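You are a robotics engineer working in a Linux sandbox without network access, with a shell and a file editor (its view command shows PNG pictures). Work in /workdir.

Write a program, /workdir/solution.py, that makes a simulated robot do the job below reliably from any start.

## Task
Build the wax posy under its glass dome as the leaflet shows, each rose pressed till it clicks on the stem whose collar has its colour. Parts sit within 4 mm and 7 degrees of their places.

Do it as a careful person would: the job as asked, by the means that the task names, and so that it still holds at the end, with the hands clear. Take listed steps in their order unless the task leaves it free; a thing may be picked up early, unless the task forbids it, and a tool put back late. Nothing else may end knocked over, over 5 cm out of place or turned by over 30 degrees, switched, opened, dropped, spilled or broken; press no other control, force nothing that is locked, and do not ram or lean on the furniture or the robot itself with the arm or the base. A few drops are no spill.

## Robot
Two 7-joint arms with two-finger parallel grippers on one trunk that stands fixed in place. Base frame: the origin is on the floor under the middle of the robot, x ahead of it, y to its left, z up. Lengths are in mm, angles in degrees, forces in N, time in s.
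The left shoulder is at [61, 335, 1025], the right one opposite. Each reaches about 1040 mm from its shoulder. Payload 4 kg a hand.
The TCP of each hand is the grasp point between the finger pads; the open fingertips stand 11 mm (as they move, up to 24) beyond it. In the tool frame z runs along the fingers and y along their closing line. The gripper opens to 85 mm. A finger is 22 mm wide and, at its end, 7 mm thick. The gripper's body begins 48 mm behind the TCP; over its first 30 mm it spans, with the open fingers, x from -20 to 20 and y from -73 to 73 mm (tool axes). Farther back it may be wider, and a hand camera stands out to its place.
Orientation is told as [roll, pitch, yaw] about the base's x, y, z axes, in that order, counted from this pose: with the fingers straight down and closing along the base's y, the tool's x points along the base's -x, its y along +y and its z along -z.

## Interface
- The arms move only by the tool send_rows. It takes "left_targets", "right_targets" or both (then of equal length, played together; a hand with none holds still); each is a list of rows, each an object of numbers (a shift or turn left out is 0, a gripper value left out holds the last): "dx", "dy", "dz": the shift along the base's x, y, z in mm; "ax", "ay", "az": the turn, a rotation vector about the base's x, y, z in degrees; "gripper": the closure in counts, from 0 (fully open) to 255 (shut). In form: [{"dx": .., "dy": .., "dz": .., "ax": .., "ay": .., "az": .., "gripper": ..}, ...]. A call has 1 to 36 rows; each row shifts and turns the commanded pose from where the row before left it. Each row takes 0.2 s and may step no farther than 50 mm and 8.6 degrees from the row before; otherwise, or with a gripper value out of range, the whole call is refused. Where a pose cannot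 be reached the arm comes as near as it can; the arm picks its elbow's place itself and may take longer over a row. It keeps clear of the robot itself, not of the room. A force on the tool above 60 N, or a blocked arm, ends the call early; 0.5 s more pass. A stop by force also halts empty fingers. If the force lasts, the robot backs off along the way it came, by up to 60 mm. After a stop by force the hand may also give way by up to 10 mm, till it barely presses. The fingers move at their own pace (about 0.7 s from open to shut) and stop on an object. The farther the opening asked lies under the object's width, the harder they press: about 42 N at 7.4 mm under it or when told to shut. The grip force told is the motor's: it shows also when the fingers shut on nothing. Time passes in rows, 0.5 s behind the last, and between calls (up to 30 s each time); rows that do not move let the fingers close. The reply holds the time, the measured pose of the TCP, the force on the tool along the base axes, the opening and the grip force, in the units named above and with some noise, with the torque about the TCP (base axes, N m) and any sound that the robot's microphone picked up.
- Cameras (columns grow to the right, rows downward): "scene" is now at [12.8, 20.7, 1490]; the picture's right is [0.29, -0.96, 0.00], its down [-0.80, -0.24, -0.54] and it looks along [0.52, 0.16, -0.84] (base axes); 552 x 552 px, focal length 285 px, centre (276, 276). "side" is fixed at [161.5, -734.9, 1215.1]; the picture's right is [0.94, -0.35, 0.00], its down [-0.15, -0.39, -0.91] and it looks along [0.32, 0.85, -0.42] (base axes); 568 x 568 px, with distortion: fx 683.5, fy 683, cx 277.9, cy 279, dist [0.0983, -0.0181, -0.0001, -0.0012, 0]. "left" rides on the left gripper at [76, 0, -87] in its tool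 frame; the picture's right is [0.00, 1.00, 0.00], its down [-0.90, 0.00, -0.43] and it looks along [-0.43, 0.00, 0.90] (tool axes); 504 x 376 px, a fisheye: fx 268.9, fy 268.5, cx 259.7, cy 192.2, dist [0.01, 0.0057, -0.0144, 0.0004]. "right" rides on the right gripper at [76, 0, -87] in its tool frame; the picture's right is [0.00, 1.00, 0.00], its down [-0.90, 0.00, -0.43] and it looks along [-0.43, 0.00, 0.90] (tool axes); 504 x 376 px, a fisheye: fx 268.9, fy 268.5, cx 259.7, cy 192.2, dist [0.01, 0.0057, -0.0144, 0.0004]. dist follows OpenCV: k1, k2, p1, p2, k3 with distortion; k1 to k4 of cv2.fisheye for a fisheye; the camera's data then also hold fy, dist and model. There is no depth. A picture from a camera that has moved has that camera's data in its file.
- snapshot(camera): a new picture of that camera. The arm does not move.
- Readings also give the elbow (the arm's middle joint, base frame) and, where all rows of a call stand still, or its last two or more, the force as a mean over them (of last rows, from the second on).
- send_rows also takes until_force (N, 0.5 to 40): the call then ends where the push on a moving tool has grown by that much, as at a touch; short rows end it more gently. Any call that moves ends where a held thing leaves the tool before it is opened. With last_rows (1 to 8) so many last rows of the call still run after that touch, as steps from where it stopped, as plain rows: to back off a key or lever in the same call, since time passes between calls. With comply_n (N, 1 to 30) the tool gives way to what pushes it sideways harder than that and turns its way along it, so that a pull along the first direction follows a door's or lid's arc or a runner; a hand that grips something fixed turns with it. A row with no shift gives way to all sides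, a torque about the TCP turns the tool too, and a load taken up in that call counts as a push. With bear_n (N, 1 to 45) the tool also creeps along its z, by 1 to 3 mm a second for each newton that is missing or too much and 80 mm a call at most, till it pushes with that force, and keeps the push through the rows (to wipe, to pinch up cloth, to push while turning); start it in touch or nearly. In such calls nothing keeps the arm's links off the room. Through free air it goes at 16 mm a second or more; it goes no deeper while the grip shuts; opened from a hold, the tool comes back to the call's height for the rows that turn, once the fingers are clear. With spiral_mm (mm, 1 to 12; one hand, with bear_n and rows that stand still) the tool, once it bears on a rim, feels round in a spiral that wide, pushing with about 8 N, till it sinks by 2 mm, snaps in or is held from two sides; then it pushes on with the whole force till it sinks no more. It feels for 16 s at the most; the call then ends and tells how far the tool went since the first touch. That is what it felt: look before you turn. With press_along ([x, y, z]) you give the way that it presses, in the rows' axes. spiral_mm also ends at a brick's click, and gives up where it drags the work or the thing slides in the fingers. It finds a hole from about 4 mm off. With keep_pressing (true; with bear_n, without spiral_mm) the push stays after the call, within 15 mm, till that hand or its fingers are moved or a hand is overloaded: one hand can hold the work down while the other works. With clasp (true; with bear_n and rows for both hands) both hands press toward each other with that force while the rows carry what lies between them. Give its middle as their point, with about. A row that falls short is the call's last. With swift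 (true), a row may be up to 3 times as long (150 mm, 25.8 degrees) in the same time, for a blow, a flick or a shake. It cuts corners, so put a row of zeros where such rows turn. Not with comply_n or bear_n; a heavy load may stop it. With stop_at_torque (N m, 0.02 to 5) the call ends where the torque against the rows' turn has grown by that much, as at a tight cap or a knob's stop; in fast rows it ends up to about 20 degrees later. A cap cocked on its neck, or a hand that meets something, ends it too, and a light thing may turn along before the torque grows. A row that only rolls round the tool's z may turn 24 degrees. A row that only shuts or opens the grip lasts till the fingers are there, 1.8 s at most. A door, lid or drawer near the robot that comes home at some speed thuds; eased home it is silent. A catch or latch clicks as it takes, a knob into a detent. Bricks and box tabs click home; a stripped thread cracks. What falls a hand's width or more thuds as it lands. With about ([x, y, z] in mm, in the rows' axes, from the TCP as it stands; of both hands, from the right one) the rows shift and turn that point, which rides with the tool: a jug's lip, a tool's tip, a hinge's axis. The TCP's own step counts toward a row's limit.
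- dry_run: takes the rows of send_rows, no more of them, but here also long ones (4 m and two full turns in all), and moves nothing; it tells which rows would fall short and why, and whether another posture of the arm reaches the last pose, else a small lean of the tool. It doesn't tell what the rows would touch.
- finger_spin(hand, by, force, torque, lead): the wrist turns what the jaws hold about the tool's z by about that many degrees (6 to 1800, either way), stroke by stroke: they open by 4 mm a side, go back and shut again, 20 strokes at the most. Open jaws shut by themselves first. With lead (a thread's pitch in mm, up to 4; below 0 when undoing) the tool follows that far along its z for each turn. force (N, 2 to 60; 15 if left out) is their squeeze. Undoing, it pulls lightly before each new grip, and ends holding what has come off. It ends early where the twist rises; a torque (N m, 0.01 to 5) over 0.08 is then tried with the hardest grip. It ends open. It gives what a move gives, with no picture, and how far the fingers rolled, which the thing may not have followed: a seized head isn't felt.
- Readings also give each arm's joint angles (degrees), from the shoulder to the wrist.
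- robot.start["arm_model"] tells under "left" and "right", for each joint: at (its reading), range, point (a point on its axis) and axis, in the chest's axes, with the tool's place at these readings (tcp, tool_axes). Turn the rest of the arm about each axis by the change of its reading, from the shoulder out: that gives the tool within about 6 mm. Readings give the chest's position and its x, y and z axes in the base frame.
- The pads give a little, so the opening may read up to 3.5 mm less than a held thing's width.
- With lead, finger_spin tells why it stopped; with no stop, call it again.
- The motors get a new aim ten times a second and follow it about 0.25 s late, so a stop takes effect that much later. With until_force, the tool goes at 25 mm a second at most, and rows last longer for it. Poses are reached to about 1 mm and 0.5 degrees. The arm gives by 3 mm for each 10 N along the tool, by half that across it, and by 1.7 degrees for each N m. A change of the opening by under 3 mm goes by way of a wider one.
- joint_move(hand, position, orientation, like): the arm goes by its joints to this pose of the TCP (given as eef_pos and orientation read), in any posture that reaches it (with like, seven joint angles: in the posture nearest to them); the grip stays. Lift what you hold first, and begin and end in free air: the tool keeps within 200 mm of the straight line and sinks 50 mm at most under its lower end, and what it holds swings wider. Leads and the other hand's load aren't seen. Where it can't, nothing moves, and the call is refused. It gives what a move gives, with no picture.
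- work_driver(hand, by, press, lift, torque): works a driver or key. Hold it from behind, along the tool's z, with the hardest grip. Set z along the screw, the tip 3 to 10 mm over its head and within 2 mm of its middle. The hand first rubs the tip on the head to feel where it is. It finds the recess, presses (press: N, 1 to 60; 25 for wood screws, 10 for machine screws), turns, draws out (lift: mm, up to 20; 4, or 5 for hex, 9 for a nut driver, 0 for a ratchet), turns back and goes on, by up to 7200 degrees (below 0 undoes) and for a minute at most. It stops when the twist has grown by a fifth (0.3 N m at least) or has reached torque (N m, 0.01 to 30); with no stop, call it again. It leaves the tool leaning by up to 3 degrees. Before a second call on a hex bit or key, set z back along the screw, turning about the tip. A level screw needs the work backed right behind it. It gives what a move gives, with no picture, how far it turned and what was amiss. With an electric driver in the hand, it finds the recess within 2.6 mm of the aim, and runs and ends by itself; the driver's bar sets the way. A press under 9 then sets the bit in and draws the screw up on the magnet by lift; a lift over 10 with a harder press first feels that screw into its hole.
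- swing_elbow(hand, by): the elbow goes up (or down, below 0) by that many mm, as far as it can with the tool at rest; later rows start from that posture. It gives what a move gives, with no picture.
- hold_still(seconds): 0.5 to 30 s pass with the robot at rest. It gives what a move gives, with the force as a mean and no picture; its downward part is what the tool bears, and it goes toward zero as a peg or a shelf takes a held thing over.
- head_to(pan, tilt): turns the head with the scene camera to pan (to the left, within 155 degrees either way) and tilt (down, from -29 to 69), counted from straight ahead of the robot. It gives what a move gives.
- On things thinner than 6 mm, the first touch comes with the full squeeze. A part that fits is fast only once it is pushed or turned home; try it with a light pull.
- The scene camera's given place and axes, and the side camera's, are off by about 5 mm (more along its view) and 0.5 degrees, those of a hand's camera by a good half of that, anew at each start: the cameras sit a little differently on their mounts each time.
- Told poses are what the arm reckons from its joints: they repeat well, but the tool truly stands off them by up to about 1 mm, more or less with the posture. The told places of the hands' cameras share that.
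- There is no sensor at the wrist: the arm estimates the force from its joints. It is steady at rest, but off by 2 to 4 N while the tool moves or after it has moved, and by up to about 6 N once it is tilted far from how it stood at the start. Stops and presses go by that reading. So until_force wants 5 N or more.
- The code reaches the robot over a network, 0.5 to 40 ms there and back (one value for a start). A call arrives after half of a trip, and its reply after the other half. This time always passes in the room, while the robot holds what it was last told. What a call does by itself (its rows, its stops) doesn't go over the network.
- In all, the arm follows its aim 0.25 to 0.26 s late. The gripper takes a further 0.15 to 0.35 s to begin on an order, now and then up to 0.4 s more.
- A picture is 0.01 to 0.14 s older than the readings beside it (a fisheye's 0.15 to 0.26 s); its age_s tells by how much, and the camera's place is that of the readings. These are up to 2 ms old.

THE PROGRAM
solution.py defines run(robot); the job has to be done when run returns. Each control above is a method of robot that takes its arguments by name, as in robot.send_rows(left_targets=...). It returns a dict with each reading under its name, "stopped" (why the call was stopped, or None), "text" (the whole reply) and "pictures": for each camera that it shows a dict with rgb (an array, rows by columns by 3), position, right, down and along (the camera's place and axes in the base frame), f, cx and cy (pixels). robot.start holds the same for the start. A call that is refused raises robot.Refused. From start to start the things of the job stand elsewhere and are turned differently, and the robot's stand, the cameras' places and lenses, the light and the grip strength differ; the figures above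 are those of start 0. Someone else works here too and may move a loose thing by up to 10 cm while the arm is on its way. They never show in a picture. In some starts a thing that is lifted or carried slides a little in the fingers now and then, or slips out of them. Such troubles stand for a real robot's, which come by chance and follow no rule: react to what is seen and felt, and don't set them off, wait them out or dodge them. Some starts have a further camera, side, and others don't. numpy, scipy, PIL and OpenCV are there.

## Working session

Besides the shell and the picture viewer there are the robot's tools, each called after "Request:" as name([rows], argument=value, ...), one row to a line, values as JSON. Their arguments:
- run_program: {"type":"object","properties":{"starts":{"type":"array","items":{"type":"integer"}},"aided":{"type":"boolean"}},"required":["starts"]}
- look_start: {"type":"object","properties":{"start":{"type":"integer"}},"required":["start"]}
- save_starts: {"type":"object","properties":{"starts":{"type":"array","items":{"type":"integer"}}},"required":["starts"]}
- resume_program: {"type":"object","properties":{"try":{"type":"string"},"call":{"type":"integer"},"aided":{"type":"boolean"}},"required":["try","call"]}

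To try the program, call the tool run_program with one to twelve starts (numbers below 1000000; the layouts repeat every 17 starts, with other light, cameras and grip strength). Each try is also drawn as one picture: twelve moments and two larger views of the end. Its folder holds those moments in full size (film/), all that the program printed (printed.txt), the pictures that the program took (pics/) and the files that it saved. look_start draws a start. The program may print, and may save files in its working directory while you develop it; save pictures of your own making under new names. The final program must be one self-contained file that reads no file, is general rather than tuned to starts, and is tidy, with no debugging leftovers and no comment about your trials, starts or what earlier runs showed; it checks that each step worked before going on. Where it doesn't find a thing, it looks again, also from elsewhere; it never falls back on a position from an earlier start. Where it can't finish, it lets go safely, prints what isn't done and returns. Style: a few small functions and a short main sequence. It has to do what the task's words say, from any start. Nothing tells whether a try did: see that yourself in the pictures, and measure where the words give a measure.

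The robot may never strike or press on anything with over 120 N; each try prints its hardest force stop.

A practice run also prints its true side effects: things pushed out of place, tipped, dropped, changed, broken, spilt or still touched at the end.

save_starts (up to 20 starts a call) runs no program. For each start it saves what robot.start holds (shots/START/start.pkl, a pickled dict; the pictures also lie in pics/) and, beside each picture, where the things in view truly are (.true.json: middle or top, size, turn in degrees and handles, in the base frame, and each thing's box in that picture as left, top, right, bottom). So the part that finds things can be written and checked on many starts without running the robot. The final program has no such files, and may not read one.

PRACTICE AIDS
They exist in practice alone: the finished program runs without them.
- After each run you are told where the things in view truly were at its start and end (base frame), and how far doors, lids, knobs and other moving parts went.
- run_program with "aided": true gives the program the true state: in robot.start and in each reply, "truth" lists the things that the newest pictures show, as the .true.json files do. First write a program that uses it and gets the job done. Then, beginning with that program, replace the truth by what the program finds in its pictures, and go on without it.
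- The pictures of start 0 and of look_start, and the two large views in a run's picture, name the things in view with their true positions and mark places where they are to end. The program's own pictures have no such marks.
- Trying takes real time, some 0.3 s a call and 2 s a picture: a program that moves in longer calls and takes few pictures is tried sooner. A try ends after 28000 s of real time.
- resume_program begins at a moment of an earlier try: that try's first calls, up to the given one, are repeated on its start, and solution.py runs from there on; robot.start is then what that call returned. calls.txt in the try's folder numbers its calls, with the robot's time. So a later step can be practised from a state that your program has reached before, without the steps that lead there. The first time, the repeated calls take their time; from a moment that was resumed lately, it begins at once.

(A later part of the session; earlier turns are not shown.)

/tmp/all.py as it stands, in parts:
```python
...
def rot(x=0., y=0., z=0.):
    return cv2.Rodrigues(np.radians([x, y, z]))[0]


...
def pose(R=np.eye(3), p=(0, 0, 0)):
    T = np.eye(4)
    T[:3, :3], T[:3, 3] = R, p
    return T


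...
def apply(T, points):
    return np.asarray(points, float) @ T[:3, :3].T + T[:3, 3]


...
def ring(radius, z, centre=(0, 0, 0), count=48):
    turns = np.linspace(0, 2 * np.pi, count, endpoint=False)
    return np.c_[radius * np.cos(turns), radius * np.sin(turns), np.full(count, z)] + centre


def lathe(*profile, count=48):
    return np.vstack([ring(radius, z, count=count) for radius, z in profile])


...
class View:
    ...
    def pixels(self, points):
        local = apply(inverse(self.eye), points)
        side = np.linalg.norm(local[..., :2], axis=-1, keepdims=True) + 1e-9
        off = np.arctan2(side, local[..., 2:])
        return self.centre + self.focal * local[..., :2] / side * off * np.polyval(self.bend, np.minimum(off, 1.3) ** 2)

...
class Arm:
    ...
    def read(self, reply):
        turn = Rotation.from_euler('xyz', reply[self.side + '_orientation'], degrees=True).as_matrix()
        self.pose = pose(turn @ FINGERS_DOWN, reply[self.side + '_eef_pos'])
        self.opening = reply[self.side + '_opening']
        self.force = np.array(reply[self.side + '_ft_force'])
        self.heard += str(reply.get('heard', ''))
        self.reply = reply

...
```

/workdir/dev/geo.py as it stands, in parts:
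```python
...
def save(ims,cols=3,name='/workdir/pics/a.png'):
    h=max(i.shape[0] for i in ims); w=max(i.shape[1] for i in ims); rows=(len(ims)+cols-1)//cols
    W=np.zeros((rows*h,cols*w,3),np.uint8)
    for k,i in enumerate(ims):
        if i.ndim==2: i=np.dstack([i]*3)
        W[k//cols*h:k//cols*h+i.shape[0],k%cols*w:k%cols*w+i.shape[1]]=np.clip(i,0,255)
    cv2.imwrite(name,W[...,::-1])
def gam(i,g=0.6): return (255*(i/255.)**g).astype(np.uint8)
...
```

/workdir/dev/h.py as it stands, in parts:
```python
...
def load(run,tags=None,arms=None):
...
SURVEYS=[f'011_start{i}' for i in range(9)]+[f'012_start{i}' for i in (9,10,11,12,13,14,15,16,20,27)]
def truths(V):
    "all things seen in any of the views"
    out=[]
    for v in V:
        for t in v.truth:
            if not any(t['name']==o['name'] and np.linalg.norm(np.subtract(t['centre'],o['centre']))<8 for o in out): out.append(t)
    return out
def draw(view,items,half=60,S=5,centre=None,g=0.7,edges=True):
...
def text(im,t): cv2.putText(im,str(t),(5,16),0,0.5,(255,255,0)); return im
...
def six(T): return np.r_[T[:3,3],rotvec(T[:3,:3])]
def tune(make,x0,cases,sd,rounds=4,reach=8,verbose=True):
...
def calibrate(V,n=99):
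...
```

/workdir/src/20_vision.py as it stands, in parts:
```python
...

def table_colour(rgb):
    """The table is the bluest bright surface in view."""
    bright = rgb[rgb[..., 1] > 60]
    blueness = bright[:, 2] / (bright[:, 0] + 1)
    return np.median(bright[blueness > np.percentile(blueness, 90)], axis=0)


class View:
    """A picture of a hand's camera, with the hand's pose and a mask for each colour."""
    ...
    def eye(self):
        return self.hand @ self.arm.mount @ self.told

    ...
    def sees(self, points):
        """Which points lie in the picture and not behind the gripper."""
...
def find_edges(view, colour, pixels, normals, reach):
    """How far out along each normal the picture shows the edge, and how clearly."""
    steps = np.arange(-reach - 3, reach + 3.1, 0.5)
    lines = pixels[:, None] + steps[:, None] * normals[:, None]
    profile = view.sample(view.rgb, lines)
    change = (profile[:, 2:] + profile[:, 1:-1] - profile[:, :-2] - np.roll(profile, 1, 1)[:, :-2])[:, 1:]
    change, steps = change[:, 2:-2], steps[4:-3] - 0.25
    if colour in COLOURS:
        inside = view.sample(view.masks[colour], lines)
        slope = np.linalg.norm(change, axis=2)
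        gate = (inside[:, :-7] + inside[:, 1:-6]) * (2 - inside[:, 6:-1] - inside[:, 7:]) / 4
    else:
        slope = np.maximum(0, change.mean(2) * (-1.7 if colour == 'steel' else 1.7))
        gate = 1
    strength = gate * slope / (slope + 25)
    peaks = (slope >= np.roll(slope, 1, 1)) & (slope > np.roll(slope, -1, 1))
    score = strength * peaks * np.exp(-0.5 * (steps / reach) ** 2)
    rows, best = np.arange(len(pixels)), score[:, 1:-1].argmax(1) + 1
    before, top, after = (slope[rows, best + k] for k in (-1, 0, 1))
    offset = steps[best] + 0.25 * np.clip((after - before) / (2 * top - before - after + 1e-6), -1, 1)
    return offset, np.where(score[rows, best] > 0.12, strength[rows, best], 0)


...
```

View /workdir/pics/a.png

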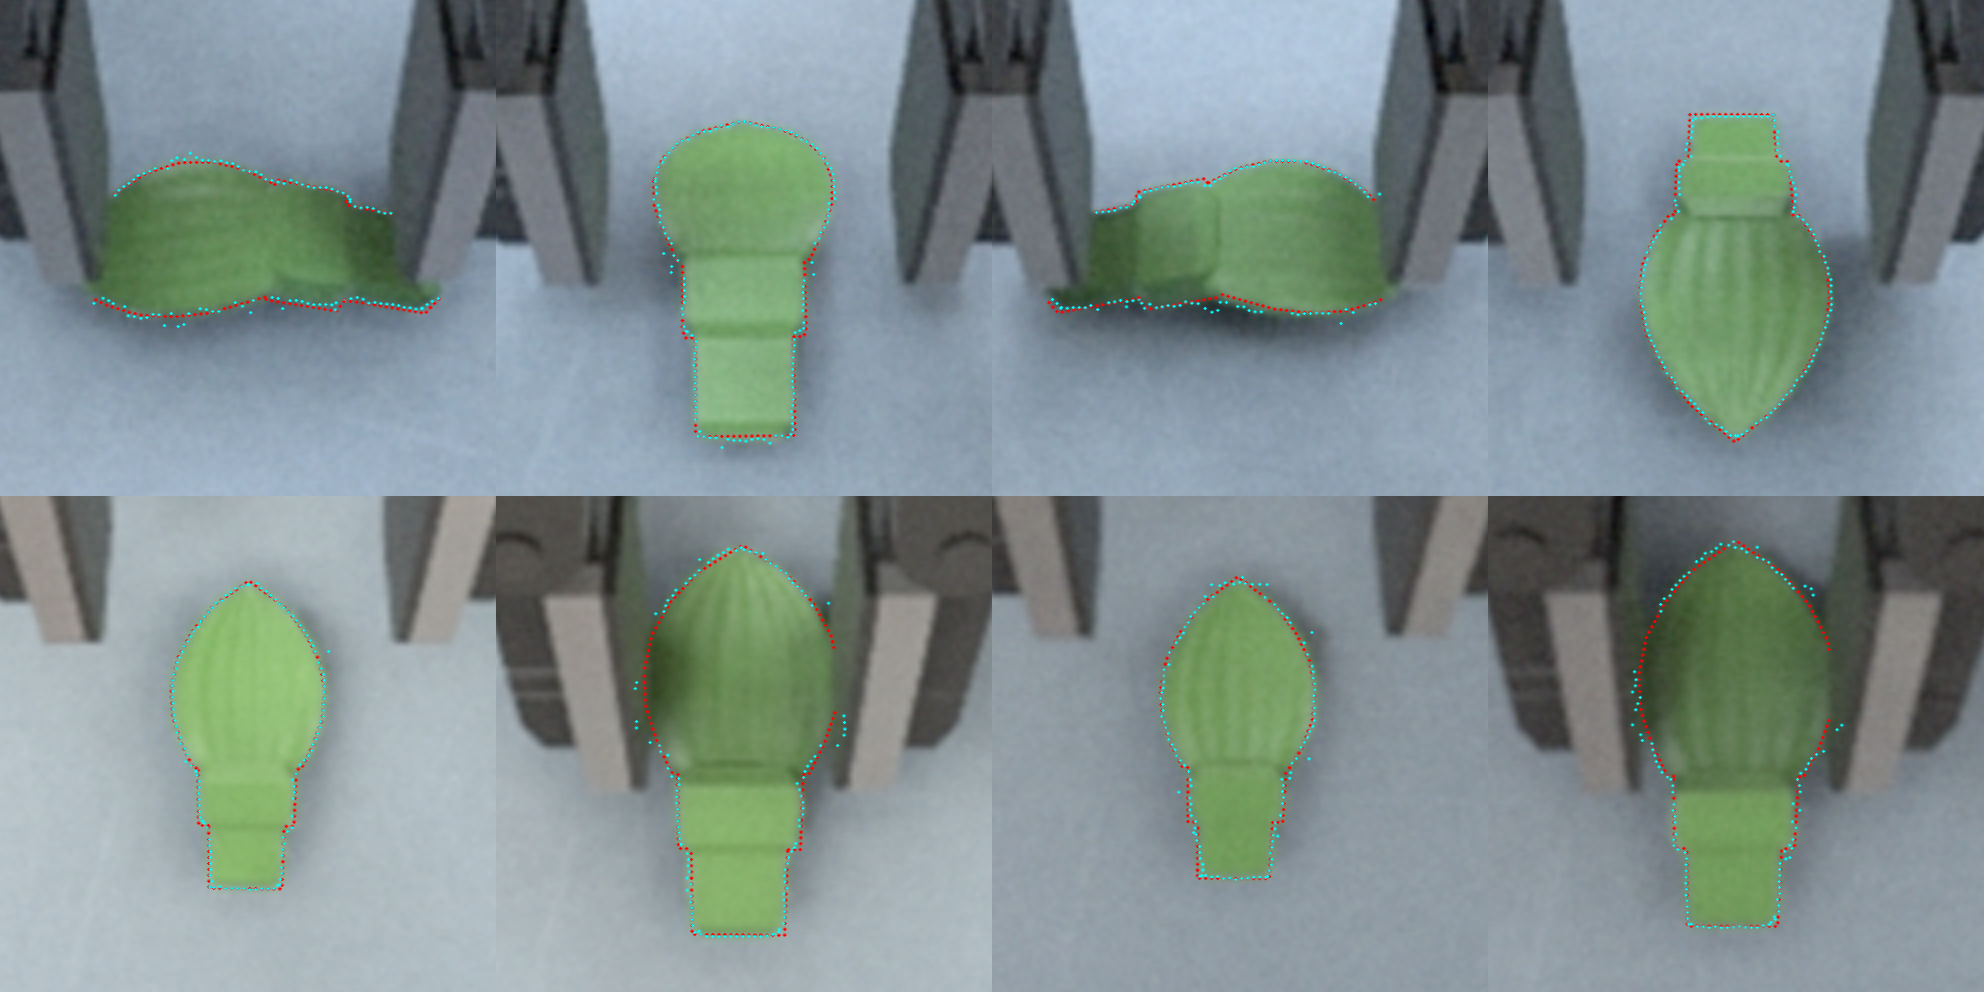

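```bash
cd /workdir; cat > /tmp/a.py <<'E'
exec(open('/workdir/dev/h.py').read())
ims=[]
def crop(v,P,S=3,w=380,h=400):
    u,y=v.pixels(np.array(P,float)); return text(cv2.warpAffine(gam(v.rgb,.7),np.array([[-S,0,u*S+w/2],[0,-S,y*S+h/2]]),(w,h),flags=cv2.INTER_CUBIC),f'{v.i} {v.tag}')
V=load('010_start52'); calibrate(V)
for i in (1,10,11,12,13,14,15,17,28,32): ims.append(crop(V[i],apply(V[i].hand,[0,0,35 if 'held' in V[i].tag or 'over' in V[i].tag else 70])))
V=load('006_start1')
for i in (15,16,18,20,21): 
    v=V[i]; ims.append(text(cv2.warpAffine(gam(v.rgb,.7),np.array([[3,0,-260*3+190],[0,3,30]],float),(380,400),flags=cv2.INTER_CUBIC),i))
save(ims,5)
E
time python /tmp/a.py
```

```text
real	0m1.771s
user	0m1.778s
sys	0m0.195s
```

View /workdir/pics/a.png

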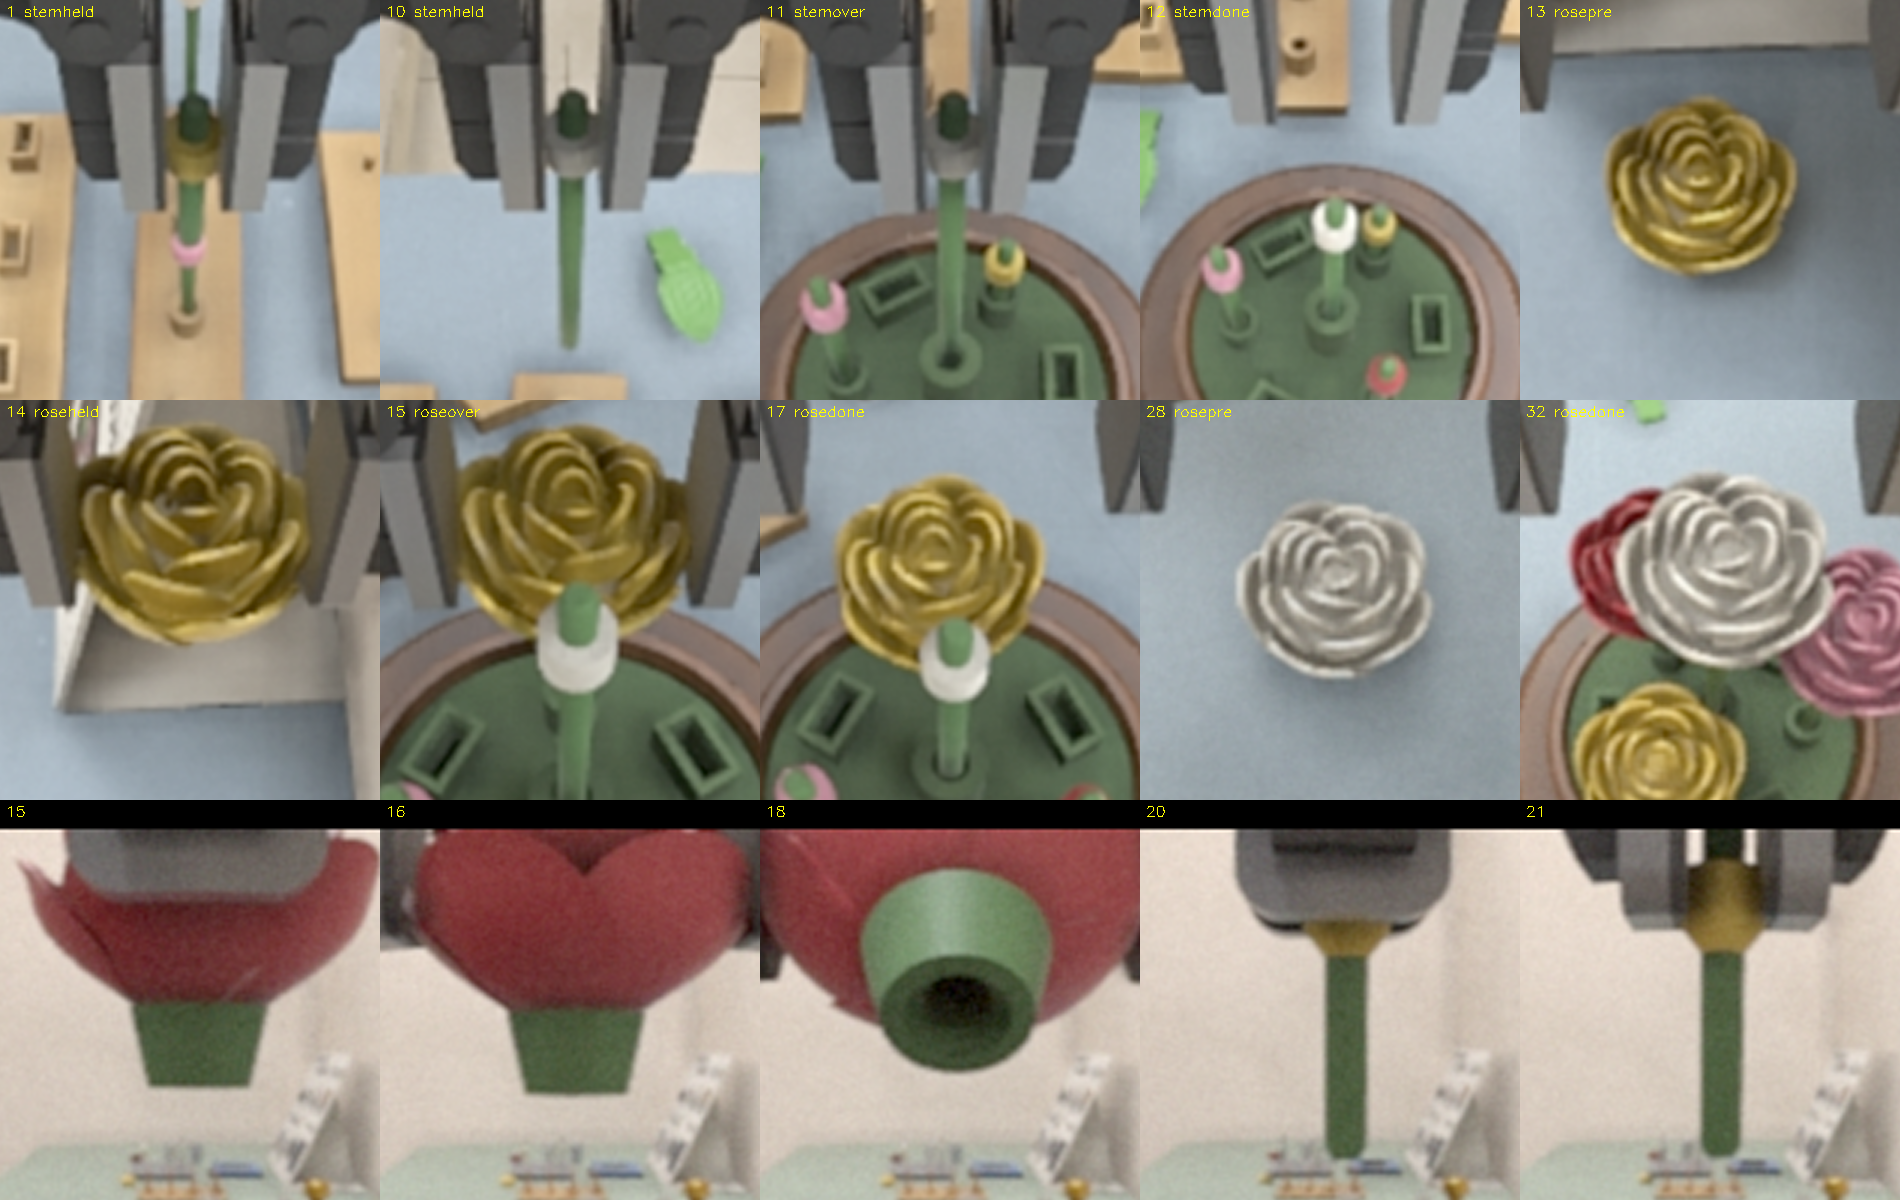

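```bash
cd /workdir; cat > /tmp/a.py <<'E'
exec(open('/workdir/dev/h.py').read())
ims=[]
def crop(v,P,S=2,w=480,h=500,img=None):
    u,y=v.pixels(np.array(P,float)); return text(cv2.warpAffine(gam(v.rgb,.8) if img is None else img,np.array([[-S,0,u*S+w/2],[0,-S,y*S+h/2]]),(w,h),flags=cv2.INTER_CUBIC),f'{v.i} {v.tag}')
V=load('010_start52')
for i in (33,35,36,38): ims.append(crop(V[i],apply(V[i].hand,[0,0,90])))
for i in (33,35,36,38):
    r=cv2.GaussianBlur(V[i].rgb,(0,0),.7); y=np.log((r[...,0]+r[...,1]+8)/(2*r[...,2]+8)); ims.append(crop(V[i],apply(V[i].hand,[0,0,90]),img=np.dstack([np.clip(90+y*300,0,255).astype(np.uint8)]*3)))
save(ims,4)
E
time python /tmp/a.py
```

```text
real	0m1.036s
user	0m0.906s
sys	0m0.172s
```

View /workdir/pics/a.png

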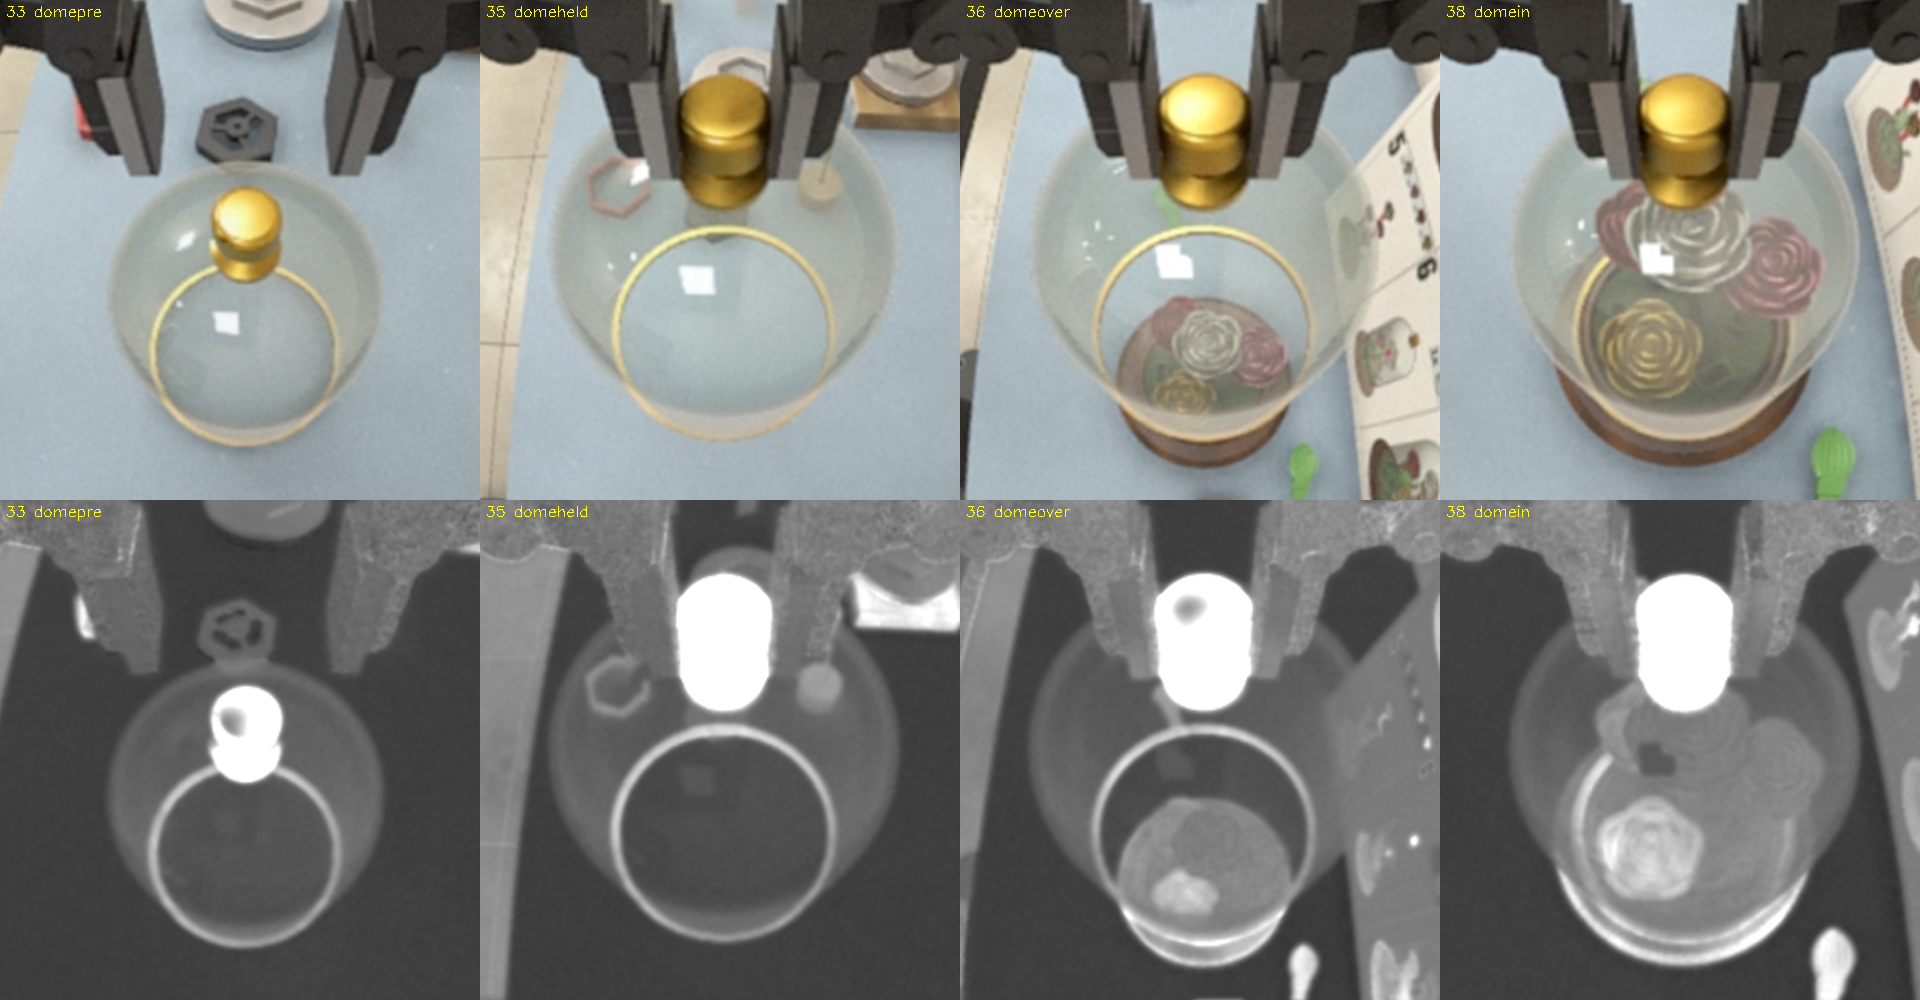

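```bash
cd /workdir; python - <<'E'
s=open('src/20_vision.py').read()
s=s.replace("""        slope = np.maximum(0, change.mean(2) * (-1.7 if colour == 'steel' else 1.7))
""","""        slope = np.maximum(0, change @ CONTRASTS[colour])
""")
s=s.replace("""

def table_colour""","""# Edges that are told by how red, green and blue change from the inside to the outside.
CONTRASTS = {'hole': (.6, .6, .6), 'rubber': (.6, .6, .6), 'steel': (-.6, -.6, -.6),
             'gilt': (-.5, -.5, 1), 'within gilt': (.5, .5, -1)}


def table_colour""",1)
open('src/20_vision.py','w').write(s)
E
cat > /tmp/a.py <<'E'
exec(open('/workdir/dev/h.py').read())
LEN=dict(short=42,medium=55,long=68,tall=97); COL=dict(short='yellow',medium='red',long='pink',tall='white')
stems=[];roses=[];domes=[]
def tp(t,h):
    return pose(rot(z=t['yaw']),np.array(t['centre'],float)-[0,0,h])
for r in ('010_start52','010_start1','009_start35'):
    V=load(r); calibrate([v for v in V if v.tag in('placed','stemdone','rosepre','domepre')])
    for v in V:
        for t in v.truth:
            if t['tilt']>2 or not v.sees(np.array([t['centre']]))[0] and 'held' not in v.tag: continue
            d=np.linalg.norm(v.eye[:3,3]-t['centre']); n=t['name'].split()
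            if n[-1]=='stem' and d<230 and v.tag in ('stemheld','stemdone','placed'): w=View.__new__(View); w.__dict__=dict(v.__dict__); w.kind=n[0]; stems.append(dict(views=[w],guess=tp(t,LEN[n[0]]/2),spread=[1,1,.7,1,1,0]))
            if n[-1]=='rose' and d<260 and t['centre'][2]<770 or n[-1]=='rose' and v.tag=='roseheld' and d<150: w=View.__new__(View); w.__dict__=dict(v.__dict__); w.kind=n[0]; roses.append(dict(views=[w],guess=tp(t,17),spread=[.8,.8,.5,0,0,0]))
            if n[-1]=='dome' and v.tag in ('domepre','domeheld'): domes.append(dict(views=[v],guess=tp(t,91.5),spread=[1,1,1,.3,.3,0]))
for r in SURVEYS[::3]:
    V=load(r); calibrate(V); t=[t for t in truths(V) if 'dome' in t['name']][0]
    domes.append(dict(views=[v for v in V if v.arm.side=='left'][1:],guess=tp(t,91.5),spread=[2,2,1,0,0,0]))
print(len(stems),len(roses),len(domes))
def mstem(x):
    def f(v):
        L=LEN[v.kind]; return [('green',lathe((x[0]-.6,0),(x[0],1),(x[0],L-1),(x[0]-.6,L),count=16)),(COL[v.kind],lathe((x[0],L-x[1]),(x[2],L-x[3]),(x[2],L-x[4]),(x[5],L-x[6]),count=24))]
    return f
xs=tune(mstem,[2.4,20,5,16,9.5,3.5,8],stems,[.3,2,.5,2,2,1,1],reach=4)
def mrose(x):
    return lambda v:[('green',lathe((5.8,0),(7.7,10),count=24)),(v.kind,lathe((7.7,10),(x[0],15),(x[1],20),(x[2],25),(x[3],29),(x[4],33.5)))]
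xr=tune(mrose,[14,17.5,18.7,17,9],roses,2,reach=4)
def mdome(x):
    return [('yellow',lathe((x[0],x[1]),(x[0],x[2]),(x[3],183),count=24)),('yellow',lathe((x[4],x[5]),(6,x[5]+3),count=24)),('gilt',lathe((x[6],0),(x[6],x[8]),count=72)),('within gilt',ring(x[7],x[9],count=72))]
xd=tune(mdome,[11,168,180,8,12,159,58.5,55,3,2],domes,[.5,3,2,2,2,3,1,1,1,1],reach=5)
for cs in (stems,roses,domes):
    D=np.array([six(pose(p=c['T'][:3,3]-c['guess'][:3,3])) for c in cs]); print(D.mean(0),D.std(0),np.percentile([c['q'] for c in cs],[0,25,50,75]))
ims=[draw(c['views'][0],[(mstem(xs),c['T'])],half=45,S=4) for c in stems[::len(stems)//5][:5]]+[draw(c['views'][0],[(mrose(xr),c['T'])],half=51,S=3.5) for c in roses[::len(roses)//5][:5]]+[draw(c['views'][0],[(mdome(xd),c['T'])],half=90,S=2,centre=apply(c['T'],[0,0,100])) for c in domes[::len(domes)//5][:5]]
save(ims,5)
E
time python /tmp/a.py
```

```text
32 34 16
x [2.36, 19.2, 4.88, 15.1, 8.3, 3.5, 8.0] mad 0.228 q 0.41
x [2.35, 18.83, 4.82, 14.87, 7.82, 3.5, 8.0] mad 0.214 q 0.43
x [2.36, 18.77, 4.85, 14.76, 7.84, 3.5, 8.0] mad 0.214 q 0.43
x [2.36, 18.77, 4.86, 14.74, 7.77, 3.5, 8.0] mad 0.214 q 0.43
sd [0.03 0.35 0.07 0.29 0.45 1.   1.  ]
x [14.83, 17.68, 18.98, 17.19, 9.0] mad 1.086 q 0.31
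x [15.22, 17.78, 19.18, 17.38, 9.0] mad 0.997 q 0.32
x [15.21, 17.82, 19.24, 17.48, 9.0] mad 0.968 q 0.33
x [15.21, 17.85, 19.29, 17.57, 9.0] mad 0.921 q 0.34
sd [0.12 0.08 0.05 0.1  2.  ]
x [10.68, 170.19, 180.46, 8.14, 11.91, 158.17, 58.67, 54.57, 4.53, 2.25] mad 0.408 q 0.86
x [10.62, 170.3, 180.58, 8.14, 11.93, 157.91, 58.68, 54.5, 4.68, 2.3] mad 0.238 q 0.91
x [10.63, 170.55, 180.8, 8.4, 11.93, 158.19, 58.67, 54.52, 4.86, 2.48] mad 0.241 q 0.92
x [10.63, 170.65, 180.87, 8.48, 11.93, 158.29, 58.67, 54.53, 4.91, 2.54] mad 0.241 q 0.92
sd [0.05 0.34 0.21 0.26 0.05 0.22 0.06 0.04 0.27 0.2 ]
[-0.32  0.14 -0.04  0.    0.    0.  ] [0.5  0.26 0.1  0.   0.   0.  ] [0.07 0.4  0.47 0.52]
[-0.15 -0.14  0.04  0.    0.    0.  ] [0.67 0.53 0.13 0.   0.   0.  ] [0.07 0.27 0.32 0.42]
[ 0.2  -0.07  1.4   0.    0.    0.  ] [0.55 0.89 0.45 0.   0.   0.  ] [0.87 0.89 0.92 0.94]
real	0m19.285s
user	0m18.790s
sys	0m0.474s
```

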